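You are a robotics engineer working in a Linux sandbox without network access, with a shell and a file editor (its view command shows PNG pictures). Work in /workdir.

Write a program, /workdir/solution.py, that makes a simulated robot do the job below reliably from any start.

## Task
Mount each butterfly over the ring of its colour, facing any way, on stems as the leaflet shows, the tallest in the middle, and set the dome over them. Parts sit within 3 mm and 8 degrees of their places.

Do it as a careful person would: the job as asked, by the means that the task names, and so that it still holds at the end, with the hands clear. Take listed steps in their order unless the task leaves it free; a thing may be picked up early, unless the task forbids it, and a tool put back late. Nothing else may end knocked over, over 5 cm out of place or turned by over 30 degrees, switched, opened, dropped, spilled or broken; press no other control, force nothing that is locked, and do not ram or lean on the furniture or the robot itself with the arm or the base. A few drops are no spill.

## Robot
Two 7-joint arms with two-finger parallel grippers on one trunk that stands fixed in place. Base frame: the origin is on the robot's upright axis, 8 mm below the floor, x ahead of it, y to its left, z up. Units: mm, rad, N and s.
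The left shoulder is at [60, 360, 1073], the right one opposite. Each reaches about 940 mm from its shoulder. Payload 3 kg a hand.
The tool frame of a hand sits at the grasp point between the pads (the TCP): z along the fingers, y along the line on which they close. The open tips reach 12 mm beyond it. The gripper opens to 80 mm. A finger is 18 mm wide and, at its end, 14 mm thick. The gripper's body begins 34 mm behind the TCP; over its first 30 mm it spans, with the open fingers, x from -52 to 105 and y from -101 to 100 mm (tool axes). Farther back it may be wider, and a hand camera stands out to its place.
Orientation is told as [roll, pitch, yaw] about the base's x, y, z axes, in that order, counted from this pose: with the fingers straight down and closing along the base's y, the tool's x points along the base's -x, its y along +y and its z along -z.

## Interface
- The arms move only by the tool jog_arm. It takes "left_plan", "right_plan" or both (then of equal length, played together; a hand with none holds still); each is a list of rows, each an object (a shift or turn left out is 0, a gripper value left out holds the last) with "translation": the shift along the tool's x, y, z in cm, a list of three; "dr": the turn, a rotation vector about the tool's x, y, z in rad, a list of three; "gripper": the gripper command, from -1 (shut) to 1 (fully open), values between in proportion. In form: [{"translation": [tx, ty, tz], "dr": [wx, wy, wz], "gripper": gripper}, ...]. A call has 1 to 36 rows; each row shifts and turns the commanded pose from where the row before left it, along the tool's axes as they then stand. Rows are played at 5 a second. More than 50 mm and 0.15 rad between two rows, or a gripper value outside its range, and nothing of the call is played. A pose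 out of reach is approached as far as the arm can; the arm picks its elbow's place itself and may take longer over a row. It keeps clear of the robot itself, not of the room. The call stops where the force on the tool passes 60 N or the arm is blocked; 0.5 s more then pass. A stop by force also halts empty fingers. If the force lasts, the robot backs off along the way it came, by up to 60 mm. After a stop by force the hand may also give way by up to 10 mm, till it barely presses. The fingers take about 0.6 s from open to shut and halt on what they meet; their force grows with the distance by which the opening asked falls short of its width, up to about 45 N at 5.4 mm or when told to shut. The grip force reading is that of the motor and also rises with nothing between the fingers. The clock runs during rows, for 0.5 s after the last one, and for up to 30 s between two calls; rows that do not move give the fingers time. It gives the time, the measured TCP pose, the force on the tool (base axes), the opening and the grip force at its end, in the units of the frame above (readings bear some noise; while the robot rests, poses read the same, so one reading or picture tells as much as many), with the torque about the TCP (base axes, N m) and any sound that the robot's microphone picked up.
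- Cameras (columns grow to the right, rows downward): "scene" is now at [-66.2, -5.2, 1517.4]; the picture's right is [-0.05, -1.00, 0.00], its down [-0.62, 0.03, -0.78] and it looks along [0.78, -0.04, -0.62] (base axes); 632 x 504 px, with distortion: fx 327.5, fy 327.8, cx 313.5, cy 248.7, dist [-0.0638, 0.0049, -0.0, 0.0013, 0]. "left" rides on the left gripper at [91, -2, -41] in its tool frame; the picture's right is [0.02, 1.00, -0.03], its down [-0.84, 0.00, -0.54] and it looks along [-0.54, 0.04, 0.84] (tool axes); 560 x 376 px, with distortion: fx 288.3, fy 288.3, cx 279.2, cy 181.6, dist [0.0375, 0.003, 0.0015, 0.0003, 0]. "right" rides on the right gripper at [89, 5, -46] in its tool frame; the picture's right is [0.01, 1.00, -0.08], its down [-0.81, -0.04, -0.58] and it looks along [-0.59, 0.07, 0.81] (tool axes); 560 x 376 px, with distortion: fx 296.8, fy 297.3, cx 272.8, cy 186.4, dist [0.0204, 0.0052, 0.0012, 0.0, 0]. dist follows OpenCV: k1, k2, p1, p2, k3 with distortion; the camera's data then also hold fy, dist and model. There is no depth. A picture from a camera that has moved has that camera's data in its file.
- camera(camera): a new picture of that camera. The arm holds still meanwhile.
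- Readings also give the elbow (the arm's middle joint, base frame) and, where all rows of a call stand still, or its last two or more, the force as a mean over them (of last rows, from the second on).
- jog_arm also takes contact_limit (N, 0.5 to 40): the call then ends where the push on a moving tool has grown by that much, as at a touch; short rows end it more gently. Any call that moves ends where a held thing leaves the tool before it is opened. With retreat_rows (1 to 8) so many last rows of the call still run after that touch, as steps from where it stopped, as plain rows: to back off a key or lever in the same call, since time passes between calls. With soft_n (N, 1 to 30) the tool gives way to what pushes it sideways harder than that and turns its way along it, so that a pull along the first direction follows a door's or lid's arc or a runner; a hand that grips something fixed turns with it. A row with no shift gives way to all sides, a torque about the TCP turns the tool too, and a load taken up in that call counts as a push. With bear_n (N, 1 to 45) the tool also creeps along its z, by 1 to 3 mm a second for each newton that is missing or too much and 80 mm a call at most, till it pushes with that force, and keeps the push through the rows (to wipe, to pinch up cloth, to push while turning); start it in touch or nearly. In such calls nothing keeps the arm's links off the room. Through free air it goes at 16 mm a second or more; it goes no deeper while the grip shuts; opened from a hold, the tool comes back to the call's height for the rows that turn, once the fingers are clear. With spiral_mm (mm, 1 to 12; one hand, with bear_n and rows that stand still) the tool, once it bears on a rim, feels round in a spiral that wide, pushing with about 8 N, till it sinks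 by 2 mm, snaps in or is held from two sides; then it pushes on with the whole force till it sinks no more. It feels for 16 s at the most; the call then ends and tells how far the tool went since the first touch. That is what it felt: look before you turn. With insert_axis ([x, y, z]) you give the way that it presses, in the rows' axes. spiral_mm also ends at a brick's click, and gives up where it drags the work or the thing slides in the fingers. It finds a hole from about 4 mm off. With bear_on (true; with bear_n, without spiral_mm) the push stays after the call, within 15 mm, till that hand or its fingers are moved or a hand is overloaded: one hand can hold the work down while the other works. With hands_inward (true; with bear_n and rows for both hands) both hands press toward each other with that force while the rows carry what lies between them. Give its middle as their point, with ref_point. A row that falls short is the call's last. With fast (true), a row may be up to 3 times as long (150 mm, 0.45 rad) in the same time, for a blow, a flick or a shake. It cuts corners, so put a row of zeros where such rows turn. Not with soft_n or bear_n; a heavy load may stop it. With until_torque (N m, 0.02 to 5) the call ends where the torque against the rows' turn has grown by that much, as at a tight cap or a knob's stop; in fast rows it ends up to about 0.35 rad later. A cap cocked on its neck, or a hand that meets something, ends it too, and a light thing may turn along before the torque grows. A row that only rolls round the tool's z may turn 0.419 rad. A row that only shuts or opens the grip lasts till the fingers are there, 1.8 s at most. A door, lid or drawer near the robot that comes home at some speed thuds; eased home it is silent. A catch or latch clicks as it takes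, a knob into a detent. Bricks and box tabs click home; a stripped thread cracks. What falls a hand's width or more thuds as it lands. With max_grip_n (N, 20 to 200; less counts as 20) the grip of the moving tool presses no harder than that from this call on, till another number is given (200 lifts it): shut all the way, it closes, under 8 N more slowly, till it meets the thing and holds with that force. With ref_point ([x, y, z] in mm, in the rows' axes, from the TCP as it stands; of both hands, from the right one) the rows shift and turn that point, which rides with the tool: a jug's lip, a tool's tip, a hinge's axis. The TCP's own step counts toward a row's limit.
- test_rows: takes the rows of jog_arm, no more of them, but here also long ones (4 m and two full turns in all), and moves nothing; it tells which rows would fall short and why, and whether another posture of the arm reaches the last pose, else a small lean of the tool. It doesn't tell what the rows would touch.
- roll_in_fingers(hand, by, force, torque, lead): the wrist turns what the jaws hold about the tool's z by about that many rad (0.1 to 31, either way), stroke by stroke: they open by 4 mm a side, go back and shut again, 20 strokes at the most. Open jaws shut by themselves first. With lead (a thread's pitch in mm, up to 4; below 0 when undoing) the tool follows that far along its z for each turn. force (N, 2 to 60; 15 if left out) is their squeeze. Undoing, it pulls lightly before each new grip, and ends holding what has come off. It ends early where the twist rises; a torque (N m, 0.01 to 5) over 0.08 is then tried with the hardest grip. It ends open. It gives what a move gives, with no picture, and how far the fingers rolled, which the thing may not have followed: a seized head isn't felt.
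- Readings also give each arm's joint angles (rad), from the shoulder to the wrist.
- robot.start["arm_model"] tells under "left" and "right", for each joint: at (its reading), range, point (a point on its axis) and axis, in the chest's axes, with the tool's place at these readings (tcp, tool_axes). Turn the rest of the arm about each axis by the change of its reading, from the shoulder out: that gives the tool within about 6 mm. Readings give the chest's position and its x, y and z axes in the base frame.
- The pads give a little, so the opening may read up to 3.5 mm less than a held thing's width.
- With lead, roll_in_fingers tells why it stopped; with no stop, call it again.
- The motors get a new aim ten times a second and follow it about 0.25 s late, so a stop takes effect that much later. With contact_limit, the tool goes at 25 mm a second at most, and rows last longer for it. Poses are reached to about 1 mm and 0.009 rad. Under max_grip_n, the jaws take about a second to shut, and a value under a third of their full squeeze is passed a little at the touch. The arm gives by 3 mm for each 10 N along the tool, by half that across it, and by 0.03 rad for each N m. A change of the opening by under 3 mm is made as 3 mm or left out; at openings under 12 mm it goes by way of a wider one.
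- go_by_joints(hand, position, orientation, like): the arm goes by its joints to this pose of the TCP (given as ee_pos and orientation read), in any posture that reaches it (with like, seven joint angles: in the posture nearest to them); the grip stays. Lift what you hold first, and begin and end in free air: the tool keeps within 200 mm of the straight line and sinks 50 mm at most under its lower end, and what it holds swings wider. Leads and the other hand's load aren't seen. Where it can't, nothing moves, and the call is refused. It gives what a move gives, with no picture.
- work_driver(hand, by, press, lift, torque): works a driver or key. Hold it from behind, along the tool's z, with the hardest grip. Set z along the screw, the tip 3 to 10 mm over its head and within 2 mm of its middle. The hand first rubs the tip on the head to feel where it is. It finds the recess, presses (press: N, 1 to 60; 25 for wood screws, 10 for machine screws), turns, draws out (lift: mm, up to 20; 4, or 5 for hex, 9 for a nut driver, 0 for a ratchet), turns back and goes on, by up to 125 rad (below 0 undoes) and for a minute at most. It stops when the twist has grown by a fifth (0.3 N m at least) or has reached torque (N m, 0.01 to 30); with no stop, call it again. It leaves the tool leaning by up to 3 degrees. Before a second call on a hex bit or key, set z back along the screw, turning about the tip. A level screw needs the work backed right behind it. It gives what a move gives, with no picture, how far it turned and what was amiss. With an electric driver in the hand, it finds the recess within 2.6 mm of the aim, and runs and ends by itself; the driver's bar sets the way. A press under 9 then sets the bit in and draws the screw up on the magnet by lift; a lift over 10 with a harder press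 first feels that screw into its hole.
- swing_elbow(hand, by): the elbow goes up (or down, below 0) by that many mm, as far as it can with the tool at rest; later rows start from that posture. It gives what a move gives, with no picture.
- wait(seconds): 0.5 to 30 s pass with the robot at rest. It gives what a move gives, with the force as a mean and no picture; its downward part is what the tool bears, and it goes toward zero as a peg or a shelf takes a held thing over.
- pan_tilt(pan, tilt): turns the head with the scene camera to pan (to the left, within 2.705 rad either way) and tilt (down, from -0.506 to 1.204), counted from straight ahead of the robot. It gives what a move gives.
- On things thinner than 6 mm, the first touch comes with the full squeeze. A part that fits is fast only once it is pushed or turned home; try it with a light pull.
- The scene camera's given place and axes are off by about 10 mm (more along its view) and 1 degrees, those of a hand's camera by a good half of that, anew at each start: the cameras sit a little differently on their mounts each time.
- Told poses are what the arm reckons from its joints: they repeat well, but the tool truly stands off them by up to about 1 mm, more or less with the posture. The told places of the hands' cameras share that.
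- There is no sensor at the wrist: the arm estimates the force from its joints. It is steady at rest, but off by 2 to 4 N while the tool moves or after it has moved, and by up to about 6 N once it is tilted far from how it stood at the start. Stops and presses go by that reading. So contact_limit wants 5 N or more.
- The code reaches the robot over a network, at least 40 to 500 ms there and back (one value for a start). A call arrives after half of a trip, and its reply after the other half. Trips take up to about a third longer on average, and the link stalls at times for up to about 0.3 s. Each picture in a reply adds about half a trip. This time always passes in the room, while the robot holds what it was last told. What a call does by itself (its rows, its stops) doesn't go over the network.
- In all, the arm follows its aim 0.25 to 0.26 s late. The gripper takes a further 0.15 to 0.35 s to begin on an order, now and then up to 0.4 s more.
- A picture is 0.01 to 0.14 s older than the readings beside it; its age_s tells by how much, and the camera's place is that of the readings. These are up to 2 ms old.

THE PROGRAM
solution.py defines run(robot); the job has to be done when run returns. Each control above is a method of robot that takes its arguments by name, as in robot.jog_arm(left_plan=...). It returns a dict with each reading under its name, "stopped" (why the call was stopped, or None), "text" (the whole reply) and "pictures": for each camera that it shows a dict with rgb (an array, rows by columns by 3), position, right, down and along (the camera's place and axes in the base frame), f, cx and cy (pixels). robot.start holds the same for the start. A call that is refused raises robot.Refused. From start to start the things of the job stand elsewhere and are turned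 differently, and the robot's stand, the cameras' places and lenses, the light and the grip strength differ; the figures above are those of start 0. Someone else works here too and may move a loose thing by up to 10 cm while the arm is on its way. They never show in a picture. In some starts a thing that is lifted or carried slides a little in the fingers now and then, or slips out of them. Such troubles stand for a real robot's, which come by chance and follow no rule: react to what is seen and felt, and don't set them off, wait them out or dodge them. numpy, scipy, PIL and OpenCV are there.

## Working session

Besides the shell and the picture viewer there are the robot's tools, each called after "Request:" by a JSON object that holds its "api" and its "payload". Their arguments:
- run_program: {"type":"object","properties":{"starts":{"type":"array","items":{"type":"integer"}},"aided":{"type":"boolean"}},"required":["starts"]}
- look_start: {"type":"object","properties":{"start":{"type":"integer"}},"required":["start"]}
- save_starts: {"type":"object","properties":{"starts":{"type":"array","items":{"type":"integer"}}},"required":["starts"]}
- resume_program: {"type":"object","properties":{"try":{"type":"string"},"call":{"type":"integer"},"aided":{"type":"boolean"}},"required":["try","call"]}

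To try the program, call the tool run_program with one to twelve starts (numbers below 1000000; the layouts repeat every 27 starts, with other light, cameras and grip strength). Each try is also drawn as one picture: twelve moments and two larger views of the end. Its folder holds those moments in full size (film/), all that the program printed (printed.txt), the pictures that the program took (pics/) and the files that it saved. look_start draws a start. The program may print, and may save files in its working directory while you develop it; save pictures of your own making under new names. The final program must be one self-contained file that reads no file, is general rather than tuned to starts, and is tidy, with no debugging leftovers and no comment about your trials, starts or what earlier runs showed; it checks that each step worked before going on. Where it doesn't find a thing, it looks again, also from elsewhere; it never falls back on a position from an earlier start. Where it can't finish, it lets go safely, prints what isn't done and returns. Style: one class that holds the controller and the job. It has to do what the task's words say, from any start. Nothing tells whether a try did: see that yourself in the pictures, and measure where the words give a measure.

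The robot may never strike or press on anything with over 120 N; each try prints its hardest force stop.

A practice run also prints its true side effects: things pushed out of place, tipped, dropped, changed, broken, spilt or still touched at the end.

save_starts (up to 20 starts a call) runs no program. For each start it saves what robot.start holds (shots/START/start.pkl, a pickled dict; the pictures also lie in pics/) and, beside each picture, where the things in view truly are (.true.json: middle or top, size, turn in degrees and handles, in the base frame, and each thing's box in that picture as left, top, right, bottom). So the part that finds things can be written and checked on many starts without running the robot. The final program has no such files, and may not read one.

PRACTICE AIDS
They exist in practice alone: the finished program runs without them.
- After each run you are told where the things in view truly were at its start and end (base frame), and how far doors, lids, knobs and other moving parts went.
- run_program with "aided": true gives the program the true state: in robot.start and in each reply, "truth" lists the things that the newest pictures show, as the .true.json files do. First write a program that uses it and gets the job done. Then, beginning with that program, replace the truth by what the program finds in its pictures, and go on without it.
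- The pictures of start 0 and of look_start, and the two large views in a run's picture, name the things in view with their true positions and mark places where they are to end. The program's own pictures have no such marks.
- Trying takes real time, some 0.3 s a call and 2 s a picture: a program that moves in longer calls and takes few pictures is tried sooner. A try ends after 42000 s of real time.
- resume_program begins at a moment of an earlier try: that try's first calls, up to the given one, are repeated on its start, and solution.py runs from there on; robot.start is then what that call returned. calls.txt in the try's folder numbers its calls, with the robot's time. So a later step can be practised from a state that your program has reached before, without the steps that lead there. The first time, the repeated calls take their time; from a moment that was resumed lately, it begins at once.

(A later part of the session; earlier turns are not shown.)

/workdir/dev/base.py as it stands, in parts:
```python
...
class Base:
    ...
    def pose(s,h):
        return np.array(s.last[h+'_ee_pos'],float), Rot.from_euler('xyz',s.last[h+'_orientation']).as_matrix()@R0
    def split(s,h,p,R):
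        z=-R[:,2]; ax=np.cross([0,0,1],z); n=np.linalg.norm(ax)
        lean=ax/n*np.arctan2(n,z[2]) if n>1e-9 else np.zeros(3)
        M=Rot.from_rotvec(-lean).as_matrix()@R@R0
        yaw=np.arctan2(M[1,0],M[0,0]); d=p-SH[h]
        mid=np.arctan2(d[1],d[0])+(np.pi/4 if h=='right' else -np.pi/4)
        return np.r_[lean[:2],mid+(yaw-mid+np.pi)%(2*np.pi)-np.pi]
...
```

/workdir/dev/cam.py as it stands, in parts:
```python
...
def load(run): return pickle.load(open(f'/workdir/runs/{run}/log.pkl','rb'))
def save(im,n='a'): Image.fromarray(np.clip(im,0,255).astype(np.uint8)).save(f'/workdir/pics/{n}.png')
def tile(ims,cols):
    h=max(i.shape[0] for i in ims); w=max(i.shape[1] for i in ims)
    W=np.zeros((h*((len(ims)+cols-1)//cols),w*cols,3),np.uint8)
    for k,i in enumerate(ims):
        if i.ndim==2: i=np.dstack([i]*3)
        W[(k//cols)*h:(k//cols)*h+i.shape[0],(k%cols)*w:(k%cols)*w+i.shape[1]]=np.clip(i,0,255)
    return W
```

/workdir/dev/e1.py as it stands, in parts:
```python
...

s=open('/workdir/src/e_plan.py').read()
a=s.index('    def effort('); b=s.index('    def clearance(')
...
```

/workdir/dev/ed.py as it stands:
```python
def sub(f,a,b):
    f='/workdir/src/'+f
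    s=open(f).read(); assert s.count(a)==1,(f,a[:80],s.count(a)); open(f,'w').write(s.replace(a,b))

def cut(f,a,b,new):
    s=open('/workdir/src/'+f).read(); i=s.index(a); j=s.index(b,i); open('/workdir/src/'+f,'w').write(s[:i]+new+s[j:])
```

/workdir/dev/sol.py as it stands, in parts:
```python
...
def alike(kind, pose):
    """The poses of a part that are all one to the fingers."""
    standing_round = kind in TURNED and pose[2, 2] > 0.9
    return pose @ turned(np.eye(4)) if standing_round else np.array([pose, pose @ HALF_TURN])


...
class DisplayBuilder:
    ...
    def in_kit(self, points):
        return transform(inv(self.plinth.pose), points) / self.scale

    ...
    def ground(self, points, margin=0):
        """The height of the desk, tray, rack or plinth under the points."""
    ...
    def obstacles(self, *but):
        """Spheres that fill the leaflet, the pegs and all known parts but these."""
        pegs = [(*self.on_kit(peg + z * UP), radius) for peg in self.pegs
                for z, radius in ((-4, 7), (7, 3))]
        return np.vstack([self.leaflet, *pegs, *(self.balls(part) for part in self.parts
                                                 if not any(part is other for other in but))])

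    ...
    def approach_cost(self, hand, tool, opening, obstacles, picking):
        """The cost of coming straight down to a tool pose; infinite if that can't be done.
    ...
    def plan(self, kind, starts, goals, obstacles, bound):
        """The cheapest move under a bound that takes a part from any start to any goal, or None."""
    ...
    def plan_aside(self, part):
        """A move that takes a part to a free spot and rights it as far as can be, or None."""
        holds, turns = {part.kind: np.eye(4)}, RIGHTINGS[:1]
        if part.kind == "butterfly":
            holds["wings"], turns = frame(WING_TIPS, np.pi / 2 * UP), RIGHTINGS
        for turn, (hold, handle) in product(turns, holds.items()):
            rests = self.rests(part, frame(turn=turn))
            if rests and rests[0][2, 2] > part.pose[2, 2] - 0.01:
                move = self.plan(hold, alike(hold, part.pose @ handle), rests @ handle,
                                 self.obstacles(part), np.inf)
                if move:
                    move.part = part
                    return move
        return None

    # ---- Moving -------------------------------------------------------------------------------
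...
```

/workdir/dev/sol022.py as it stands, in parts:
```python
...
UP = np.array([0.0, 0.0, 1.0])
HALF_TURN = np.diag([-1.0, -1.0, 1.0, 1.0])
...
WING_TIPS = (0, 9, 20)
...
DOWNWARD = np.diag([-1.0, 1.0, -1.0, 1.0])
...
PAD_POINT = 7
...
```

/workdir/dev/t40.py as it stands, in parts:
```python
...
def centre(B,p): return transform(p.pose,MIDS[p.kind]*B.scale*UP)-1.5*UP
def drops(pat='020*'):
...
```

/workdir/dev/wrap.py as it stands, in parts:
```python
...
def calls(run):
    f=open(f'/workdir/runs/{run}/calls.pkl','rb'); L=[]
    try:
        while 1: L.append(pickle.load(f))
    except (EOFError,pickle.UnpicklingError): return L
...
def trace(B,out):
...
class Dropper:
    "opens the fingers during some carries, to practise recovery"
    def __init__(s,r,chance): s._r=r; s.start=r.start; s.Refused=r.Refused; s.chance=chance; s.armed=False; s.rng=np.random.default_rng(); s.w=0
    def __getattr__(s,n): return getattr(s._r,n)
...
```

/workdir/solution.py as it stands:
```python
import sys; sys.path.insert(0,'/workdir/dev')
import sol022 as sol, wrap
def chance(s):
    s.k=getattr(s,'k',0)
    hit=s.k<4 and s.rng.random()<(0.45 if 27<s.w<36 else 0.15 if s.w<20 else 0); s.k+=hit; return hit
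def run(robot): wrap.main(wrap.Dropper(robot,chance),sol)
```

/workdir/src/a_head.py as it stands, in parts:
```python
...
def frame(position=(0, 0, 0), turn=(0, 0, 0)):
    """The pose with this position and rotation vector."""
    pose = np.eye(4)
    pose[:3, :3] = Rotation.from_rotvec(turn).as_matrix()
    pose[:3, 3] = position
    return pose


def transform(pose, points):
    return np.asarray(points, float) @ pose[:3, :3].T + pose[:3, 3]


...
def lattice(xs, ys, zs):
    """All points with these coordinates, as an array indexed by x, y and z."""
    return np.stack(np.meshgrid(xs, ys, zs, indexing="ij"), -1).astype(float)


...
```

Request:
{"api": "run_program", "payload": {"starts": [163,166,169,172,174,178], "aided": true}}

```text
start 163: the program ran to its end; ended at 87 s after 34 calls; force stops 0; side effects: dome stem1 is still touched; picture: runs/022_start163/film.png
truly, at the start (base frame, mm): tall brass stem middle [785.0, 275.0, 874.0], turned -74.0 degrees; enamel butterfly middle [787.0, -42.0, 851.0], turned -87.0 degrees; medium brass stem middle [823.0, -261.0, 864.0], turned -100.0 degrees; enamel butterfly middle [772.0, -120.0, 851.0], turned -97.0 degrees; short brass stem middle [881.0, -226.0, 838.0], turned 46.0 degrees; enamel butterfly middle [676.0, -226.0, 851.0], turned -96.0 degrees; medium brass stem middle [855.0, -91.0, 864.0], turned -15.0 degrees; enamel butterfly middle [720.0, 12.0, 851.0], turned -114.0 degrees; short brass stem middle [750.0, -288.0, 838.0], turned 47.0 degrees; enamel butterfly middle [758.0, -200.0, 851.0], turned -115.0 degrees; medium brass stem middle [847.0, -133.0, 864.0], turned -38.0 degrees; enamel butterfly middle [690.0, -146.0, 851.0], turned -102.0 degrees; short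 brass stem middle [839.0, -176.0, 852.0], turned 59.0 degrees; enamel butterfly middle [705.0, -67.0, 851.0], turned -105.0 degrees; display dome middle [850.0, 462.0, 905.0], turned -46.0 degrees; butterfly plinth middle [817.0, 149.0, 843.0], turned -100.0 degrees
truly, at the end (base frame, mm): tall brass stem middle [785.0, 275.0, 874.0], turned -74.0 degrees; enamel butterfly middle [787.0, -42.0, 851.0], turned -87.0 degrees; medium brass stem middle [823.0, -261.0, 864.0], turned -101.0 degrees; enamel butterfly middle [772.0, -120.0, 851.0], turned -97.0 degrees; short brass stem middle [881.0, -226.0, 838.0], turned 46.0 degrees; enamel butterfly middle [676.0, -226.0, 851.0], turned -96.0 degrees; medium brass stem middle [855.0, -91.0, 864.0], turned -15.0 degrees; enamel butterfly middle [720.0, 12.0, 851.0], turned -114.0 degrees; short brass stem middle [750.0, -288.0, 838.0], turned 47.0 degrees; enamel butterfly middle [758.0, -200.0, 851.0], turned -115.0 degrees; medium brass stem middle [847.0, -133.0, 864.0], turned -38.0 degrees; enamel butterfly middle [690.0, -146.0, 851.0], turned -102.0 degrees; short brass stem middle [839.0, -176.0, 852.0], turned 59.0 degrees; enamel butterfly middle [705.0, -67.0, 851.0], turned -105.0 degrees; display dome middle [850.0, 462.0, 905.0], turned -46.0 degrees; curling wand switch middle [939.0, -310.0, 864.0], turned to -0.0 degrees (shut 0.0, open 50.0)
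truly, parts that move: curling wand switch turns from 0 (shut) to 50 (open) degrees: -0 at the start, -0 to -0 on the way, -0 at the end
^^^^^^^^^^^^^^^^^^^^^^^^^^^^^^^^^^^^^^^^^^^^^^^^^^^^^
  File "/workdir/dev/wrap.py", line 10, in call
    try: rep=getattr(s._r,name)(**k)
             ~~~~~~~~~~~~~~~~~~^^^^^
  File "/workdir/dev/wrap.py", line 97, in jog_arm
    s.armed=rows[0].get('gripper')==-1 and not 20<s.w<27 and s.chance(s)
                                                             ~~~~~~~~^^^
  File "solution.py", line 5, in chance
    hit=s.k<4 and s.rng.random()<(0.45 if 27<s.w<36 else 0.15 if s.w<20 else 0); s.k+=hit; return hit
        ^^^^^
TypeError: '<' not supported between instances of 'function' and 'int'

real 96 calls 33

start 166: the program ran to its end; ended at 99 s after 36 calls; force stops 0; side effects: dome stem3 is still touched; picture: runs/022_start166/film.png
truly, at the start (base frame, mm): tall brass stem middle [822.0, -240.0, 878.0], turned -104.0 degrees; enamel butterfly middle [674.0, -72.0, 853.0], turned -95.0 degrees; medium brass stem middle [823.0, -112.0, 866.0], turned 62.0 degrees; enamel butterfly middle [672.0, -231.0, 853.0], turned -95.0 degrees; short brass stem middle [623.0, -115.0, 841.0], turned -28.0 degrees; enamel butterfly middle [674.0, 8.0, 853.0], turned -98.0 degrees; medium brass stem middle [800.0, -69.0, 864.0], turned 107.0 degrees; enamel butterfly middle [748.0, -112.0, 853.0], turned -80.0 degrees; short brass stem middle [860.0, -140.0, 841.0], turned 36.0 degrees; enamel butterfly middle [673.0, -151.0, 853.0], turned -84.0 degrees; medium brass stem middle [822.0, -155.0, 866.0], turned -61.0 degrees; enamel butterfly middle [747.0, -192.0, 853.0], turned -105.0 degrees; short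 brass stem middle [625.0, 119.0, 841.0], turned 36.0 degrees; enamel butterfly middle [749.0, -33.0, 853.0], turned -77.0 degrees; display dome middle [717.0, 413.0, 906.0], turned 16.0 degrees; butterfly plinth middle [745.0, 157.0, 845.0], turned -90.0 degrees
truly, at the end (base frame, mm): tall brass stem middle [822.0, -240.0, 878.0], turned -104.0 degrees; enamel butterfly middle [674.0, -72.0, 853.0], turned -95.0 degrees; medium brass stem middle [823.0, -112.0, 866.0], turned 62.0 degrees; enamel butterfly middle [672.0, -231.0, 853.0], turned -95.0 degrees; short brass stem middle [623.0, -115.0, 841.0], turned -28.0 degrees; enamel butterfly middle [674.0, 8.0, 853.0], turned -98.0 degrees; medium brass stem middle [800.0, -69.0, 864.0], turned 107.0 degrees; enamel butterfly middle [748.0, -112.0, 853.0], turned -80.0 degrees; short brass stem middle [860.0, -140.0, 841.0], turned 36.0 degrees; enamel butterfly middle [673.0, -151.0, 853.0], turned -84.0 degrees; medium brass stem middle [822.0, -155.0, 866.0], turned -61.0 degrees; enamel butterfly middle [747.0, -192.0, 853.0], turned -105.0 degrees; short brass stem middle [625.0, 119.0, 841.0], turned 36.0 degrees; enamel butterfly middle [749.0, -33.0, 853.0], turned -77.0 degrees; butterfly work board middle [745.0, 109.0, 835.0], turned -90.0 degrees; roller drawer middle [756.0, -199.0, 700.0], slid to 0.0 (shut 0.0, open 240.0)
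truly, parts that move: curling wand switch turns from 0 (shut) to 50 (open) degrees: -0 at the start, -0 to -0 on the way, -0 at the end; roller drawer slides from 0 (shut) to 240 (open) mm: 0 at the start, 0 to 0 on the way, 0 at the end
^^^^^^^^^^^^^^^^^^^^^^^^^^^^^^^^^^^^^^^^^^^^^^^^^^^^^
  File "/workdir/dev/wrap.py", line 10, in call
    try: rep=getattr(s._r,name)(**k)
             ~~~~~~~~~~~~~~~~~~^^^^^
  File "/workdir/dev/wrap.py", line 97, in jog_arm
    s.armed=rows[0].get('gripper')==-1 and not 20<s.w<27 and s.chance(s)
                                                             ~~~~~~~~^^^
  File "solution.py", line 5, in chance
    hit=s.k<4 and s.rng.random()<(0.45 if 27<s.w<36 else 0.15 if s.w<20 else 0); s.k+=hit; return hit
        ^^^^^
TypeError: '<' not supported between instances of 'function' and 'int'

real 107 calls 35

start 169: the program ran to its end; ended at 90 s after 36 calls; force stops 0; side effects: dome stem5 is still touched; picture: runs/022_start169/film.png
truly, at the start (base frame, mm): tall brass stem middle [788.0, 139.0, 865.0], turned -128.0 degrees; enamel butterfly middle [647.0, 200.0, 844.0], turned -82.0 degrees; medium brass stem middle [788.0, 328.0, 854.0], turned -164.0 degrees; enamel butterfly middle [709.0, 252.0, 844.0], turned -64.0 degrees; short brass stem middle [852.0, 13.0, 832.0], turned 35.0 degrees; enamel butterfly middle [631.0, 274.0, 844.0], turned -85.0 degrees; medium brass stem middle [796.0, 194.0, 856.0], turned 138.0 degrees; enamel butterfly middle [726.0, 178.0, 844.0], turned -67.0 degrees; short brass stem middle [822.0, 74.0, 845.0], turned 162.0 degrees; enamel butterfly middle [664.0, 125.0, 844.0], turned -71.0 degrees; medium brass stem middle [762.0, 223.0, 854.0], turned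 -161.0 degrees; enamel butterfly middle [681.0, 51.0, 844.0], turned -74.0 degrees; short brass stem middle [547.0, 414.0, 832.0], turned 172.0 degrees; enamel butterfly middle [742.0, 103.0, 844.0], turned -91.0 degrees; display dome middle [595.0, 704.0, 895.0], turned 135.0 degrees; butterfly plinth middle [665.0, 430.0, 836.0], turned -77.0 degrees
truly, at the end (base frame, mm): tall brass stem middle [788.0, 139.0, 865.0], turned -128.0 degrees; enamel butterfly middle [647.0, 200.0, 844.0], turned -82.0 degrees; medium brass stem middle [788.0, 328.0, 854.0], turned -164.0 degrees; enamel butterfly middle [709.0, 252.0, 844.0], turned -64.0 degrees; short brass stem middle [852.0, 13.0, 832.0], turned 35.0 degrees; enamel butterfly middle [631.0, 274.0, 844.0], turned -85.0 degrees; medium brass stem middle [796.0, 194.0, 856.0], turned 138.0 degrees; enamel butterfly middle [726.0, 178.0, 844.0], turned -67.0 degrees; short brass stem middle [822.0, 74.0, 845.0], turned 162.0 degrees; enamel butterfly middle [664.0, 125.0, 844.0], turned -71.0 degrees; medium brass stem middle [763.0, 224.0, 854.0], turned -160.0 degrees; enamel butterfly middle [681.0, 51.0, 844.0], turned -74.0 degrees; short brass stem middle [547.0, 414.0, 832.0], turned 172.0 degrees; enamel butterfly middle [742.0, 103.0, 844.0], turned -91.0 degrees; display dome middle [595.0, 704.0, 895.0], turned 135.0 degrees; butterfly work board middle [675.0, 384.0, 827.0], turned -77.0 degrees
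truly, parts that move: curling wand switch turns from 0 (shut) to 50 (open) degrees: -0 at the start, -0 to -0 on the way, -0 at the end
^^^^^^^^^^^^^^^^^^^^^^^^^^^^^^^^^^^^^^^^^^^^^^^^^^^^^
  File "/workdir/dev/wrap.py", line 10, in call
    try: rep=getattr(s._r,name)(**k)
             ~~~~~~~~~~~~~~~~~~^^^^^
  File "/workdir/dev/wrap.py", line 97, in jog_arm
    s.armed=rows[0].get('gripper')==-1 and not 20<s.w<27 and s.chance(s)
                                                             ~~~~~~~~^^^
  File "solution.py", line 5, in chance
    hit=s.k<4 and s.rng.random()<(0.45 if 27<s.w<36 else 0.15 if s.w<20 else 0); s.k+=hit; return hit
        ^^^^^
TypeError: '<' not supported between instances of 'function' and 'int'

real 100 calls 35

start 172: the program ran to its end; ended at 89 s after 36 calls; force stops 0; side effects: dome stem3 is still touched; picture: runs/022_start172/film.png
truly, at the start (base frame, mm): tall brass stem middle [771.0, 295.0, 877.0], turned -101.0 degrees; enamel butterfly middle [777.0, 70.0, 854.0], turned -91.0 degrees; medium brass stem middle [862.0, 41.0, 867.0], turned 60.0 degrees; enamel butterfly middle [674.0, 171.0, 854.0], turned -82.0 degrees; short brass stem middle [627.0, 156.0, 842.0], turned -120.0 degrees; enamel butterfly middle [712.0, 13.0, 854.0], turned -92.0 degrees; medium brass stem middle [832.0, 168.0, 867.0], turned -40.0 degrees; enamel butterfly middle [758.0, 149.0, 854.0], turned -67.0 degrees; short brass stem middle [798.0, 217.0, 854.0], turned -74.0 degrees; enamel butterfly middle [693.0, 92.0, 854.0], turned -71.0 degrees; medium brass stem middle [842.0, 125.0, 867.0], turned -46.0 degrees; enamel butterfly middle [655.0, 250.0, 854.0], turned -86.0 degrees; short brass stem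 middle [802.0, 176.0, 854.0], turned -67.0 degrees; enamel butterfly middle [739.0, 227.0, 854.0], turned -58.0 degrees; display dome middle [682.0, 741.0, 905.0], turned -15.0 degrees; butterfly plinth middle [689.0, 415.0, 846.0], turned -77.0 degrees
truly, at the end (base frame, mm): tall brass stem middle [771.0, 295.0, 877.0], turned -101.0 degrees; enamel butterfly middle [777.0, 70.0, 854.0], turned -91.0 degrees; medium brass stem middle [862.0, 41.0, 867.0], turned 60.0 degrees; enamel butterfly middle [674.0, 171.0, 854.0], turned -82.0 degrees; short brass stem middle [627.0, 156.0, 842.0], turned -120.0 degrees; enamel butterfly middle [712.0, 13.0, 854.0], turned -92.0 degrees; medium brass stem middle [832.0, 168.0, 868.0], turned -40.0 degrees; enamel butterfly middle [758.0, 149.0, 854.0], turned -67.0 degrees; short brass stem middle [798.0, 217.0, 854.0], turned -74.0 degrees; enamel butterfly middle [693.0, 92.0, 854.0], turned -71.0 degrees; medium brass stem middle [842.0, 125.0, 867.0], turned -46.0 degrees; enamel butterfly middle [655.0, 250.0, 854.0], turned -86.0 degrees; short brass stem middle [802.0, 176.0, 854.0], turned -67.0 degrees; enamel butterfly middle [739.0, 227.0, 854.0], turned -58.0 degrees; display dome middle [682.0, 741.0, 905.0], turned -15.0 degrees; curling wand switch middle [987.0, 45.0, 867.0], turned to -0.0 degrees (shut 0.0, open 50.0)
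truly, parts that move: curling wand switch turns from 0 (shut) to 50 (open) degrees: -0 at the start, -0 to -0 on the way, -0 at the end
^^^^^^^^^^^^^^^^^^^^^^^^^^^^^^^^^^^^^^^^^^^^^^^^^^^^^
  File "/workdir/dev/wrap.py", line 10, in call
    try: rep=getattr(s._r,name)(**k)
             ~~~~~~~~~~~~~~~~~~^^^^^
  File "/workdir/dev/wrap.py", line 97, in jog_arm
    s.armed=rows[0].get('gripper')==-1 and not 20<s.w<27 and s.chance(s)
                                                             ~~~~~~~~^^^
  File "solution.py", line 5, in chance
    hit=s.k<4 and s.rng.random()<(0.45 if 27<s.w<36 else 0.15 if s.w<20 else 0); s.k+=hit; return hit
        ^^^^^
TypeError: '<' not supported between instances of 'function' and 'int'

real 97 calls 35

start 174: the program ran to its end; ended at 91 s after 36 calls; force stops 0; side effects: dome stem1 is still touched; picture: runs/022_start174/film.png
truly, at the start (base frame, mm): tall brass stem middle [842.0, 79.0, 880.0], turned -72.0 degrees; enamel butterfly middle [702.0, 50.0, 857.0], turned -71.0 degrees; medium brass stem middle [795.0, 188.0, 867.0], turned 2.0 degrees; enamel butterfly middle [762.0, 105.0, 857.0], turned -92.0 degrees; short brass stem middle [627.0, 113.0, 845.0], turned -86.0 degrees; enamel butterfly middle [723.0, 252.0, 857.0], turned -62.0 degrees; medium brass stem middle [741.0, 298.0, 867.0], turned 168.0 degrees; enamel butterfly middle [742.0, 179.0, 857.0], turned -65.0 degrees; short brass stem middle [865.0, 192.0, 845.0], turned 49.0 degrees; enamel butterfly middle [664.0, 198.0, 857.0], turned -81.0 degrees; medium brass stem middle [821.0, 158.0, 869.0], turned -75.0 degrees; enamel butterfly middle [645.0, 271.0, 857.0], turned -84.0 degrees; short brass stem middle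 [778.0, 242.0, 856.0], turned -134.0 degrees; enamel butterfly middle [683.0, 124.0, 857.0], turned -73.0 degrees; display dome middle [608.0, 702.0, 907.0], turned 155.0 degrees; butterfly plinth middle [673.0, 427.0, 849.0], turned -75.0 degrees
truly, at the end (base frame, mm): tall brass stem middle [842.0, 79.0, 880.0], turned -72.0 degrees; enamel butterfly middle [702.0, 50.0, 857.0], turned -71.0 degrees; medium brass stem middle [795.0, 188.0, 867.0], turned 1.0 degrees; enamel butterfly middle [762.0, 105.0, 857.0], turned -92.0 degrees; short brass stem middle [627.0, 113.0, 845.0], turned -86.0 degrees; enamel butterfly middle [723.0, 252.0, 857.0], turned -62.0 degrees; medium brass stem middle [741.0, 298.0, 867.0], turned 168.0 degrees; enamel butterfly middle [742.0, 179.0, 857.0], turned -65.0 degrees; short brass stem middle [865.0, 192.0, 845.0], turned 49.0 degrees; enamel butterfly middle [664.0, 198.0, 857.0], turned -81.0 degrees; medium brass stem middle [821.0, 158.0, 869.0], turned -75.0 degrees; enamel butterfly middle [645.0, 271.0, 857.0], turned -84.0 degrees; short brass stem middle [778.0, 242.0, 856.0], turned -134.0 degrees; enamel butterfly middle [683.0, 124.0, 857.0], turned -73.0 degrees; roller drawer middle [775.0, 87.0, 705.0], slid to 0.0 (shut 0.0, open 240.0); butterfly work board middle [685.0, 382.0, 840.0], turned -75.0 degrees
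truly, parts that move: curling wand switch turns from 0 (shut) to 50 (open) degrees: -0 at the start, -0 to -0 on the way, -0 at the end; roller drawer slides from 0 (shut) to 240 (open) mm: 0 at the start, 0 to 0 on the way, 0 at the end
^^^^^^^^^^^^^^^^^^^^^^^^^^^^^^^^^^^^^^^^^^^^^^^^^^^^^
  File "/workdir/dev/wrap.py", line 10, in call
    try: rep=getattr(s._r,name)(**k)
             ~~~~~~~~~~~~~~~~~~^^^^^
  File "/workdir/dev/wrap.py", line 97, in jog_arm
    s.armed=rows[0].get('gripper')==-1 and not 20<s.w<27 and s.chance(s)
                                                             ~~~~~~~~^^^
  File "solution.py", line 5, in chance
    hit=s.k<4 and s.rng.random()<(0.45 if 27<s.w<36 else 0.15 if s.w<20 else 0); s.k+=hit; return hit
        ^^^^^
TypeError: '<' not supported between instances of 'function' and 'int'

real 101 calls 35

start 178: the program ran to its end; ended at 90 s after 34 calls; force stops 0; side effects: dome stem5 is still touched; picture: runs/022_start178/film.png
truly, at the start (base frame, mm): tall brass stem middle [811.0, -253.0, 869.0], turned -61.0 degrees; enamel butterfly middle [737.0, -243.0, 845.0], turned -88.0 degrees; medium brass stem middle [765.0, -374.0, 856.0], turned 112.0 degrees; enamel butterfly middle [681.0, -114.0, 845.0], turned -106.0 degrees; short brass stem middle [779.0, -129.0, 844.0], turned -172.0 degrees; enamel butterfly middle [657.0, -272.0, 845.0], turned -91.0 degrees; medium brass stem middle [794.0, -227.0, 856.0], turned 146.0 degrees; enamel butterfly middle [646.0, -350.0, 845.0], turned -94.0 degrees; short brass stem middle [732.0, -368.0, 844.0], turned 67.0 degrees; enamel butterfly middle [749.0, -164.0, 845.0], turned -86.0 degrees; medium brass stem middle [805.0, -295.0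, 858.0], turned 116.0 degrees; enamel butterfly middle [726.0, -322.0, 845.0], turned -113.0 degrees; short brass stem middle [643.0, -35.0, 833.0], turned -151.0 degrees; enamel butterfly middle [669.0, -193.0, 845.0], turned -114.0 degrees; display dome middle [824.0, 248.0, 898.0], turned -33.0 degrees; rose face cloth middle [681.0, -636.0, 816.0], its own corners [[771.0, -786.0, 817.0], [831.0, -555.0, 817.0], [597.0, -492.0, 817.0], [538.0, -724.0, 817.0]], 100% lying open
truly, at the end (base frame, mm): tall brass stem middle [811.0, -253.0, 869.0], turned -61.0 degrees; enamel butterfly middle [737.0, -243.0, 845.0], turned -88.0 degrees; medium brass stem middle [765.0, -374.0, 856.0], turned 112.0 degrees; enamel butterfly middle [681.0, -114.0, 845.0], turned -106.0 degrees; short brass stem middle [779.0, -129.0, 844.0], turned -172.0 degrees; enamel butterfly middle [657.0, -272.0, 845.0], turned -91.0 degrees; medium brass stem middle [794.0, -227.0, 856.0], turned 146.0 degrees; enamel butterfly middle [646.0, -350.0, 845.0], turned -94.0 degrees; short brass stem middle [732.0, -368.0, 844.0], turned 67.0 degrees; enamel butterfly middle [749.0, -164.0, 845.0], turned -86.0 degrees; medium brass stem middle [805.0, -295.0, 858.0], turned 116.0 degrees; enamel butterfly middle [726.0, -322.0, 845.0], turned -113.0 degrees; short brass stem middle [643.0, -35.0, 833.0], turned -151.0 degrees; enamel butterfly middle [669.0, -193.0, 845.0], turned -114.0 degrees; display dome middle [824.0, 248.0, 898.0], turned -33.0 degrees; curling wand switch middle [910.0, -429.0, 858.0], turned to -0.0 degrees (shut 0.0, open 50.0)
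truly, parts that move: curling wand switch turns from 0 (shut) to 50 (open) degrees: -0 at the start, -0 to -0 on the way, -0 at the end
^^^^^^^^^^^^^^^^^^^^^^^^^^^^^^^^^^^^^^^^^^^^^^^^^^^^^
  File "/workdir/dev/wrap.py", line 10, in call
    try: rep=getattr(s._r,name)(**k)
             ~~~~~~~~~~~~~~~~~~^^^^^
  File "/workdir/dev/wrap.py", line 97, in jog_arm
    s.armed=rows[0].get('gripper')==-1 and not 20<s.w<27 and s.chance(s)
                                                             ~~~~~~~~^^^
  File "solution.py", line 5, in chance
    hit=s.k<4 and s.rng.random()<(0.45 if 27<s.w<36 else 0.15 if s.w<20 else 0); s.k+=hit; return hit
        ^^^^^
TypeError: '<' not supported between instances of 'function' and 'int'

real 98 calls 33
```

```bash
cd /workdir/dev; sed -i "s/s.rng=np.random.default_rng(); s.w=0/s.rng=np.random.default_rng(); s.w=0; s.k=0/" wrap.py; sed -i "/getattr(s,'k',0)/d" ../solution.py; cat > t48.py <<'E'
from t40 import *
for i,(name,B,V,T,new) in enumerate(drops()):
    if name not in sys.argv[1:]: continue
    n,P=pickle.load(open('/tmp/d/'+name.replace('/','_'),'rb')); B.reading=B.robot.start; t=new[0]; B.margin=-3
    p=[p for p in P[n:] if p.kind==t['kind'] and norm(centre(B,p)-t['centre'])<5][0]; B.parts=P[:n]+[p]; O=B.obstacles(p); o=[]
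    for tilt in range(-150,151,15):
        tool=p.pose@frame(WING_TIPS,np.pi/2*UP)@frame(turn=(0,np.radians(tilt),0))@DOWNWARD@frame(-PAD_POINT*UP)
        tips=transform(tool,lattice((-9,9),(-39,-25,25,39),[12]))
        if tool[2,2]<-.6: o.append((tilt,round((B.ground(tips,1)+1-tips[...,2]).max()),[round(float(B.approach_cost('right',T_,50,O,True)[0]),1) for T_ in (tool,tool@HALF_TURN)]))
    print(name,p.pose[2,:3],B.in_kit(p.pose[:3,3]),o)
E
python t48.py 155/10 145/7 145/4
```

```text
145/4 [ 0. -1.  0.] [ -29.9 -328.2   -6.3] [(-135, 4, [inf, inf]), (-120, 3, [inf, inf]), (-105, 1, [inf, inf]), (-90, -1, [inf, inf]), (-75, 1, [inf, inf]), (-60, 3, [inf, inf]), (-45, 4, [inf, inf])]
145/7 [ 0.3 -0.7  0.7] [  16.  -218.1  -17.9] [(-90, 11, [inf, inf]), (-75, 10, [inf, inf]), (-60, 9, [inf, inf]), (-45, 7, [inf, inf]), (-30, 9, [inf, inf]), (-15, 10, [inf, inf]), (0, 11, [inf, inf])]
155/10 [-0. -1.  0.] [ -50.  -143.2   -7.7] [(-135, 5, [inf, 3.4]), (-120, 4, [4.2, 2.0]), (-105, 3, [1.0, 1.6]), (-90, 1, [0.2, 1.1]), (-75, 2, [inf, inf]), (-60, 4, [inf, inf]), (-45, 5, [inf, inf])]
```

```bash
cd /workdir/dev; cat > /tmp/e.py <<'E'
from ed import *
cut('e_plan.py','''        for turn, (hold, handle) in product(turns''','''        return None
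''','''        attitudes = [frame(turn=turn) for turn in turns if np.cos(norm(turn)) > part.pose[2, 2]]
        for attitude, (hold, handle) in product(attitudes + [part.pose], holds.items()):
            rests = self.rests(part, attitude)
            move = rests and self.plan(hold, alike(hold, part.pose @ handle), rests @ handle,
                                       self.obstacles(part), np.inf)
            if move:
                move.part = part
                return move
''')
E
PYTHONPATH=. python /tmp/e.py; python t47.py 155/10; cp sol.py sol022.py; cat ../solution.py
```

```text
155/10 b 90 55  R5.7!(-2,-2)wt88 R10.2!(-23,65)wt0 D3.3(45,45)
import sys; sys.path.insert(0,'/workdir/dev')
import sol022 as sol, wrap
def chance(s):
    hit=s.k<4 and s.rng.random()<(0.45 if 27<s.w<36 else 0.15 if s.w<20 else 0); s.k+=hit; return hit
def run(robot): wrap.main(wrap.Dropper(robot,chance),sol)
```

Request:
{"api": "run_program", "payload": {"starts": [163,166,169], "aided": true}}

```text
start 163: the program ran to its end; ended at 2164 s after 673 calls; force stops 0; side effects: none; picture: runs/023_start163/film.png
truly, at the start (base frame, mm): tall brass stem middle [785.0, 275.0, 874.0], turned -74.0 degrees; enamel butterfly middle [787.0, -42.0, 851.0], turned -87.0 degrees; medium brass stem middle [823.0, -261.0, 864.0], turned -100.0 degrees; enamel butterfly middle [772.0, -120.0, 851.0], turned -97.0 degrees; short brass stem middle [881.0, -226.0, 838.0], turned 46.0 degrees; enamel butterfly middle [676.0, -226.0, 851.0], turned -96.0 degrees; medium brass stem middle [855.0, -91.0, 864.0], turned -15.0 degrees; enamel butterfly middle [720.0, 12.0, 851.0], turned -114.0 degrees; short brass stem middle [750.0, -288.0, 838.0], turned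 47.0 degrees; enamel butterfly middle [758.0, -200.0, 851.0], turned -115.0 degrees; medium brass stem middle [847.0, -133.0, 864.0], turned -38.0 degrees; enamel butterfly middle [690.0, -146.0, 851.0], turned -102.0 degrees; short brass stem middle [839.0, -176.0, 852.0], turned 59.0 degrees; enamel butterfly middle [705.0, -67.0, 851.0], turned -105.0 degrees; display dome middle [850.0, 462.0, 905.0], turned -46.0 degrees; butterfly plinth middle [817.0, 149.0, 843.0], turned -100.0 degrees
truly, at the end (base frame, mm): tall brass stem middle [817.0, 150.0, 884.0], turned -83.0 degrees; enamel butterfly middle [787.0, -42.0, 851.0], turned -87.0 degrees; medium brass stem middle [808.0, 98.0, 872.0], turned -117.0 degrees; enamel butterfly middle [772.0, -120.0, 851.0], turned -97.0 degrees; short brass stem middle [856.0, 116.0, 860.0], turned 81.0 degrees; enamel butterfly middle [716.0, -29.0, 844.0], turned -142.0 degrees; medium brass stem middle [866.0, 166.0, 872.0], turned 15.0 degrees; enamel butterfly middle [705.0, 41.0, 843.0], turned -91.0 degrees; short brass stem middle [827.0, 199.0, 860.0], turned 3.0 degrees; enamel butterfly middle [826.0, 199.0, 882.0], turned -40.0 degrees; medium brass stem middle [779.0, 182.0, 872.0], turned -98.0 degrees; enamel butterfly middle [690.0, -146.0, 851.0], turned -102.0 degrees; short brass stem middle [770.0, 132.0, 860.0], turned 18.0 degrees; enamel butterfly middle [769.0, 132.0, 882.0], turned 20.0 degrees; display dome middle [850.0, 462.0, 905.0], turned -46.0 degrees
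truly, parts that move: curling wand switch turns from 0 (shut) to 50 (open) degrees: -0 at the start, -0 to -0 on the way, -0 at the end; wide middle drawer slides from 0 (shut) to 240 (open) mm: 0 at the start, 0 to 0 on the way, 0 at the end; roller drawer slides from 0 (shut) to 240 (open) mm: 0 at the start, 0 to 0 on the way, 0 at the end; lavender oil bottle pump slides from 0 (shut) to 14 (open) mm: -0 at the start, -0 to -0 on the way, -0 at the end
Trouble: the medium part left the fingers
Trouble: the tall part left the fingers
Trouble: the butterfly part left the fingers
Trouble: the butterfly part left the fingers
Trouble: the butterfly part left the fingers
Trouble: the yellow butterfly can't be reached
Trouble: the yellow butterfly can't be reached
Trouble: the yellow butterfly can't be reached
Trouble: the yellow butterfly can't be reached
Trouble: the yellow butterfly can't be reached
Trouble: the yellow butterfly can't be reached
Trouble: the yellow butterfly isn't found
Trouble: the butterfly part isn't where it was seen
Trouble: the yellow butterfly can't be reached
Trouble: the yellow butterfly can't be reached
Trouble: the yellow butterfly can't be reached
Trouble: the butterfly part isn't where it was seen
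Trouble: the yellow butterfly isn't found
Trouble: the yellow butterfly isn't found
Not done: yellow butterfly, green butterfly, red butterfly, purple butterfly, blue butterfly, dome
real 3008 calls 669

start 166: the program ran to its end; ended at 676 s after 307 calls; force stops 0; side effects: none; picture: runs/023_start166/film.png
truly, at the start (base frame, mm): tall brass stem middle [822.0, -240.0, 878.0], turned -104.0 degrees; enamel butterfly middle [674.0, -72.0, 853.0], turned -95.0 degrees; medium brass stem middle [823.0, -112.0, 866.0], turned 62.0 degrees; enamel butterfly middle [672.0, -231.0, 853.0], turned -95.0 degrees; short brass stem middle [623.0, -115.0, 841.0], turned -28.0 degrees; enamel butterfly middle [674.0, 8.0, 853.0], turned -98.0 degrees; medium brass stem middle [800.0, -69.0, 864.0], turned 107.0 degrees; enamel butterfly middle [748.0, -112.0, 853.0], turned -80.0 degrees; short brass stem middle [860.0, -140.0, 841.0], turned 36.0 degrees; enamel butterfly middle [673.0, -151.0, 853.0], turned -84.0 degrees; medium brass stem middle [822.0, -155.0, 866.0], turned -61.0 degrees; enamel butterfly middle [747.0, -192.0, 853.0], turned -105.0 degrees; short brass stem middle [625.0, 119.0, 841.0], turned 36.0 degrees; enamel butterfly middle [749.0, -33.0, 853.0], turned -77.0 degrees; display dome middle [717.0, 413.0, 906.0], turned 16.0 degrees; butterfly plinth middle [745.0, 157.0, 845.0], turned -90.0 degrees
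truly, at the end (base frame, mm): tall brass stem middle [746.0, 157.0, 885.0], turned -43.0 degrees; enamel butterfly middle [746.0, 157.0, 931.0], turned -10.0 degrees; medium brass stem middle [703.0, 184.0, 874.0], turned 81.0 degrees; enamel butterfly middle [745.0, 107.0, 907.0], turned -160.0 degrees; enamel butterfly middle [790.0, 132.0, 884.0], turned -30.0 degrees; medium brass stem middle [790.0, 182.0, 874.0], turned 148.0 degrees; enamel butterfly middle [790.0, 182.0, 907.0], turned 10.0 degrees; enamel butterfly middle [746.0, 207.0, 884.0], turned -30.0 degrees; medium brass stem middle [745.0, 107.0, 874.0], turned -71.0 degrees; enamel butterfly middle [703.0, 183.0, 907.0], turned -130.0 degrees; enamel butterfly middle [702.0, 132.0, 884.0], turned 30.0 degrees; display dome middle [745.0, 157.0, 920.0], turned -4.0 degrees
truly, parts that move: curling wand switch turns from 0 (shut) to 50 (open) degrees: -0 at the start, -0 to -0 on the way, -0 at the end; roller drawer slides from 0 (shut) to 240 (open) mm: 0 at the start, 0 to 0 on the way, 0 at the end; wide middle drawer slides from 0 (shut) to 240 (open) mm: 0 at the start, 0 to 0 on the way, 0 at the end
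Trouble: the butterfly part left the fingers
Trouble: the butterfly part left the fingers
The display is complete.
real 754 calls 305

start 169: the program ran to its end; ended at 827 s after 352 calls; force stops 0; side effects: none; picture: runs/023_start169/film.png
truly, at the start (base frame, mm): tall brass stem middle [788.0, 139.0, 865.0], turned -128.0 degrees; enamel butterfly middle [647.0, 200.0, 844.0], turned -82.0 degrees; medium brass stem middle [788.0, 328.0, 854.0], turned -164.0 degrees; enamel butterfly middle [709.0, 252.0, 844.0], turned -64.0 degrees; short brass stem middle [852.0, 13.0, 832.0], turned 35.0 degrees; enamel butterfly middle [631.0, 274.0, 844.0], turned -85.0 degrees; medium brass stem middle [796.0, 194.0, 856.0], turned 138.0 degrees; enamel butterfly middle [726.0, 178.0, 844.0], turned -67.0 degrees; short brass stem middle [822.0, 74.0, 845.0], turned 162.0 degrees; enamel butterfly middle [664.0, 125.0, 844.0], turned -71.0 degrees; medium brass stem middle [762.0, 223.0, 854.0], turned -161.0 degrees; enamel butterfly middle [681.0, 51.0, 844.0], turned -74.0 degrees; short brass stem middle [547.0, 414.0, 832.0], turned 172.0 degrees; enamel butterfly middle [742.0, 103.0, 844.0], turned -91.0 degrees; display dome middle [595.0, 704.0, 895.0], turned 135.0 degrees; butterfly plinth middle [665.0, 430.0, 836.0], turned -77.0 degrees
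truly, at the end (base frame, mm): tall brass stem middle [665.0, 430.0, 875.0], turned -95.0 degrees; enamel butterfly middle [666.0, 430.0, 918.0], turned 20.0 degrees; medium brass stem middle [675.0, 383.0, 864.0], turned -164.0 degrees; enamel butterfly middle [675.0, 382.0, 896.0], turned -21.0 degrees; short brass stem middle [630.0, 397.0, 852.0], turned 95.0 degrees; enamel butterfly middle [710.0, 416.0, 874.0], turned -20.0 degrees; medium brass stem middle [619.0, 444.0, 864.0], turned -111.0 degrees; enamel butterfly middle [700.0, 462.0, 896.0], turned 40.0 degrees; short brass stem middle [654.0, 477.0, 852.0], turned 113.0 degrees; enamel butterfly middle [654.0, 477.0, 874.0], turned 100.0 degrees; medium brass stem middle [701.0, 462.0, 864.0], turned -137.0 degrees; enamel butterfly middle [620.0, 444.0, 896.0], turned -20.0 degrees; enamel butterfly middle [630.0, 397.0, 874.0], turned 40.0 degrees; display dome middle [665.0, 430.0, 908.0], turned 115.0 degrees
truly, parts that move: curling wand switch turns from 0 (shut) to 50 (open) degrees: -0 at the start, -0 to -0 on the way, -0 at the end; roller drawer slides from 0 (shut) to 240 (open) mm: 0 at the start, 0 to 0 on the way, 0 at the end
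Trouble: the medium part left the fingers
Trouble: the medium part left the fingers
Trouble: the medium part left the fingers
Trouble: the fingers didn't close on the medium part
Trouble: the medium part left the fingers
Trouble: the medium part left the fingers
The display is complete.
real 1021 calls 348
```

```bash
cd /workdir; cp dev/sol022.py dev/sol023.py; grep -v "fit \|slide\|inhand\|TRUE" runs/023_start163/trace.txt | awk '/TAKE butterfly yellow/{p=1} p' | cut -c1-170 | head -44; echo; grep -v "inhand\|TRUE\|fit plinth" runs/023_start169/trace.txt | cut -c1-150 | sed -n '6,60p' | grep -B9 -A3 "didn't close"
```

```text
[259 572] TAKE butterfly yellow right RELAY cost 8.4 [(-5, 83), (-5, 60)] [ -68.9 -383.2  -14. ]
[267 619]   held w 32.8
[268 624]   play right [ -4.1   0.7 -55.4  -0.2   0.1  -0.1] injected drop 0.0 [1.1, -0.8, 0.8] [ 0.5  0.8  0.2  1.1 -0.1  1.1 -0.4]
[268 624]   FORGET butterfly [ -69.2 -383.3  -14.1]
[268 624] !! go RuntimeError('the butterfly part left the fingers')
[278 644]   FORGET butterfly [ -68.8 -148.1  -14.2]
[278 644] detect 1 butterfly 4 (60,) b[-69, -148, -14]:187 b[-69, -181, -18]L:149
[278 644] TAKE butterfly white left  cost 7.8 [(-10, -108), (-10, -40)] [ -39.8 -222.6  -21.6]
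[284 689]   held w 32.5
[289 698]   lower [ 0.2 -0.   1.3] [0.0, -0.7, 2.8]
[292 701]   DONE white butterfly
[292 701] TAKE butterfly green right RELAY cost 1.3 [(0, 82), (0, 40)] [ -68.6 -147.8  -14.2]
[300 733]   held w 32.8
[301 737]   play right [ 11.1 -23.2 -54.4  -0.   -0.1 -21. ] injected drop 0.0 [1.3, -1.0, 0.9] [ 0.4  0.9  0.2  1.1 -0.2  1.2 -0.4]
[301 737]   FORGET butterfly [ -69.  -147.9  -12.9]
[301 737] !! go RuntimeError('the butterfly part left the fingers')
[311 760] detect 1 butterfly 4 (60,) b[-84, -131, -17]L:149
[311 760]   FORGET butterfly [ -69.1 -180.7  -17.7]
[311 760] !! advance RuntimeError("the yellow butterfly can't be reached")
[319 802] detect 1 butterfly 4 (60,) b[-69, -181, -18]L:152
[319 802]   FORGET butterfly [ -69.1 -180.5  -17.7]
[319 802] !! advance RuntimeError("the yellow butterfly can't be reached")
[327 847] detect 1 butterfly 4 (60,) b[-69, -181, -18]L:142
[327 847]   FORGET butterfly [ -69.4 -180.8  -17.7]
[327 847] !! advance RuntimeError("the yellow butterfly can't be reached")
[337 898] detect 1 butterfly 4 (60,) 
[359 968] detect 1 butterfly 14 (28,) b[-69, -181, -18]L:147
[359 968]   FORGET butterfly [ -69.  -180.6  -17.9]
[359 968] !! advance RuntimeError("the yellow butterfly can't be reached")
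[367 1014] detect 1 butterfly 4 (60,) 
[389 1083] detect 1 butterfly 14 (28,) b[-69, -181, -18]L:202
[389 1083]   FORGET butterfly [ -69.2 -180.7  -18. ]
[389 1083] !! advance RuntimeError("the yellow butterfly can't be reached")
[397 1127] detect 1 butterfly 4 (60,) 
[419 1196] detect 1 butterfly 14 (28,) b[-69, -181, -17]L:229
[419 1196]   FORGET butterfly [ -69.  -181.   -17.4]
[419 1196] !! advance RuntimeError("the yellow butterfly can't be reached")
[427 1240] detect 1 butterfly 4 (60,) 
[449 1310] detect 1 butterfly 14 (28,) 
[449 1310] !! advance RuntimeError("the yellow butterfly isn't found")
[457 1356] detect 1 butterfly 4 (60,) 
[479 1424] detect 1 butterfly 14 (28,) b[210, -456, -19]L:43
[479 1424] TAKE butterfly yellow right RELAY cost 1.9 [(-25, -9), (35, 250)] [ 209.5 -455.5  -19.5]
[485 1468]   FORGET butterfly [ 210.6 -455.6  -20.2]

[109 272]   play left [-13.9 -12.9  49.8  -0.3   4.7 176.6] stopped in row 2 (left hand): the held thing left the tool; the commanded p 0.0 [0.0, 0.5,
[109 272]   FORGET medium [-14.  -51.7   5.7]
[109 272] !! go RuntimeError('the medium part left the fingers')
[117 288] detect 1 medium 4 (60,) m[-13, -52, 6]L:120
[117 288] TAKE medium  left  cost 7.2 [(45, 134), (-45, -50)] [-13.1 -51.9   5.8]
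[121 325]   slide medium 77 [-1.  0.  0.]
[121 325]   fit medium 0.69 [54, 92] d [ 0.5 -0.   0. ] [-0.4  0.  -0. ]
[121 325]   fit medium 0.69 [54, 92] d [-0. -0.  0.] [-0.  0. -0.]
[124 331]   FORGET medium [-13.6 -51.8   5.8]
[124 331] !! take RuntimeError("the fingers didn't close on the medium part")
[132 346] detect 1 medium 4 (60,) m[-6, -69, 6]L:132
[132 346] TAKE medium  left RELAY cost 16.1 [(5, -53), (5, 68)] [ -6.5 -68.7   5.8]
[136 387]   slide medium 74 [ 0. -1.  0.]
```

```bash
cd /workdir; grep -v "inhand\|fit plinth" runs/023_start169/trace.txt | cut -c1-170 | awk -F'[][ ]' '$2>=86 && $2<=109'; cd dev; python - <<'E'
from off import *
L=wrap.calls('023_start169')
for i in (106,107,108,122,123,124):
    n,k,r=L[i]
    if n!='camera': print(i,n,r['left_ee_pos'],r['left_width'],r['left_wrist_force'],r['stopped'])
ims=[L[i][2]['pictures']['left']['rgb'][100:,120:440] for i in (106,121)]
L=wrap.calls('023_start163'); ims+=[list(r['pictures'].values())[0]['rgb'][30:306,120:440] for n,k,r in L[302:312] if n=='camera'][:2]
save(tile(ims,4))
E
```

```text
[88 202] detect 1 medium 4 (60,) m[-13, -51, 6]L:113
[88 202] TAKE tall  left  cost 0.0 [(0, -20), (0, 10)] [  58.8 -318.9   -9.7]
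[92 240]   slide tall 109 [1. 1. 0.]
[92 240]   fit tall 0.75 [98, 105] d [-0.8  0.4  0. ] [0. 0. 0.]
[94 245]   held w 10.1
[97 249]   TRUE-est (tool axes) [-1.  -0.7  1.2] tilt 0
[97 249]   fit tall 0.70 [56] d [-0.5  0.4 -0.2] [ 0.1  0.3 -0. ]
[99 253]   lower [-0.  -0.4  3.4] [-0.3, -1.5, 2.3]
[102 256]   DONE tall stem of the blue ring
[102 256] TAKE medium  left  cost 7.1 [(45, 134), (-45, -50)] [-13.1 -51.4   5.7]
[106 266]   slide medium 78 [-1.  0.  0.]
[106 266]   fit medium 0.74 [55, 92] d [ 0.2 -0.4  0. ] [-0.3  0.   0. ]
[106 266]   fit medium 0.75 [55, 92] d [ 0. -0.  0.] [-0. -0.  0.]
[108 271]   held w 9.8
[109 272]   play left [-13.9 -12.9  49.8  -0.3   4.7 176.6] stopped in row 2 (left hand): the held thing left the tool; the commanded p 0.0 [0.0, 0.5, 2.5] [-0.3  0.2  0.
[109 272]   FORGET medium [-14.  -51.7   5.7]
[109 272] !! go RuntimeError('the medium part left the fingers')
107 jog_arm [631.3, 409.8, 862.5] 23.4 [-1.7, -0.7, 1.7] None
108 jog_arm [631.3, 409.8, 862.3] 9.8 [-1.5, 0.0, 1.5] None
122 jog_arm [631.8, 410.1, 863.7] 23.0 [-1.1, 0.3, 2.3] None
123 jog_arm [632.0, 409.0, 863.5] 0.0 [-1.3, 0.8, 2.0] None
124 jog_arm [632.0, 409.0, 863.4] 23.0 [-1.3, 0.8, 2.2] None
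```

View /workdir/pics/a.png

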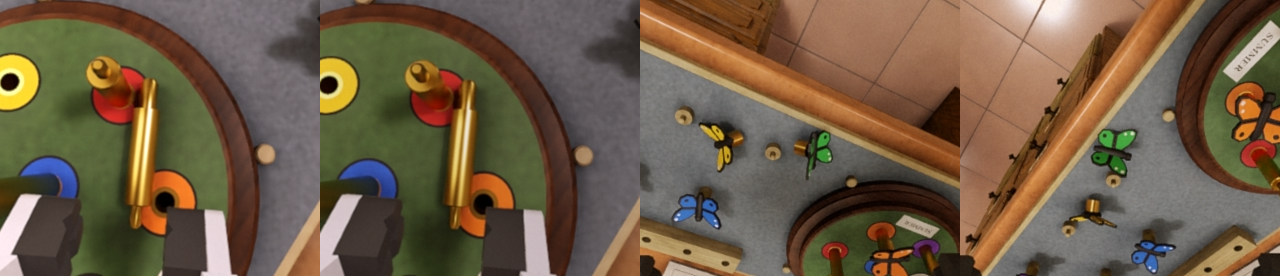

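```bash
cd /workdir/dev; cat > t49.py <<'E'
from off import *
import re
R=[]
for d in sorted(glob.glob('/workdir/runs/'+sys.argv[1])):
    run=d.split('/')[-1]; tr=open(d+'/trace.txt').read(); L=wrap.calls(run); T=[]
    for i,(n,k,r) in enumerate(L[1:],1):
        if n=='camera':
            T=r.get('truth') or []; T=T.get('things',[]) if isinstance(T,dict) else T
        if n=='jog_arm' and 'max_grip_n' in k:
            h='left' if 'left_plan' in k else 'right'; p=L[i-1][2]
            tool=frame(p[h+'_ee_pos'],Rotation.from_euler('xyz',p[h+'_orientation']).as_rotvec())@DOWNWARD
            C=[t for t in T if 'stem' in t['name'] and t.get('tilt',0)>80 and norm(t['centre']-tool[:3,3])<35]
            if C:
                low=transform(tool,[(9,0,12),(-9,0,12)])[:,2].min()
                R.append((round(np.degrees(np.arctan2(tool[2,0],-tool[2,2]))),f"{C[0]['centre'][2]-low:.1f} f{p[h+'_wrist_force'][2]:.0f} w{r[h+'_width']}/{L[i+1][2][h+'_width']}"))
print('; '.join(f'{a}: {b}' for a,b in sorted(R)))
E
python t49.py '0[12][3679]_*'
```

```text
-25: 3.3 f1 w9.6/9.6; -20: 2.8 f4 w9.6/9.6; -10: 1.0 f8 w9.8/0.0; -5: 3.9 f0 w9.8/9.8; 0: 4.2 f1 w10.7/10.7; 5: 4.7 f2 w9.8/0.0; 45: 2.7 f3 w10.1/10.1; 45: 4.1 f2 w0.0/23.0; 45: 5.3 f2 w9.8/0.0; 50: 4.8 f0 w10.9/10.9
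```

```bash
cd /workdir/dev; sed -i "s/T=r.get('truth') or \[\]; T=T.get('things',\[\]) if isinstance(T,dict) else T/U=r.get('truth') or []; T=(U.get('things',[]) if isinstance(U,dict) else U)+T/; s/and t.get('tilt',0)>80 and norm(t\['centre'\]-tool\[:3,3\])<35\]/and norm(t['centre']-tool[:3,3])<25]/; s/            if C:/            if C and C[0].get('tilt',0)>80:/" t49.py; python t49.py '0[12][3679]_*'; ls ../runs | cut -c1-3 | uniq -c | tail -9 | tr '\n' ' '
```

```text
-25: 3.3 f1 w9.6/9.6; -20: 2.8 f4 w9.6/9.6; -10: 1.0 f8 w9.8/0.0; -5: 3.9 f0 w9.8/9.8; 0: 4.2 f1 w10.7/10.7; 45: 2.7 f3 w10.1/10.1; 50: 4.8 f0 w10.9/10.9
      3 014       6 015       9 016      12 017       8 019       6 020       3 021       6 022       3 023 
```

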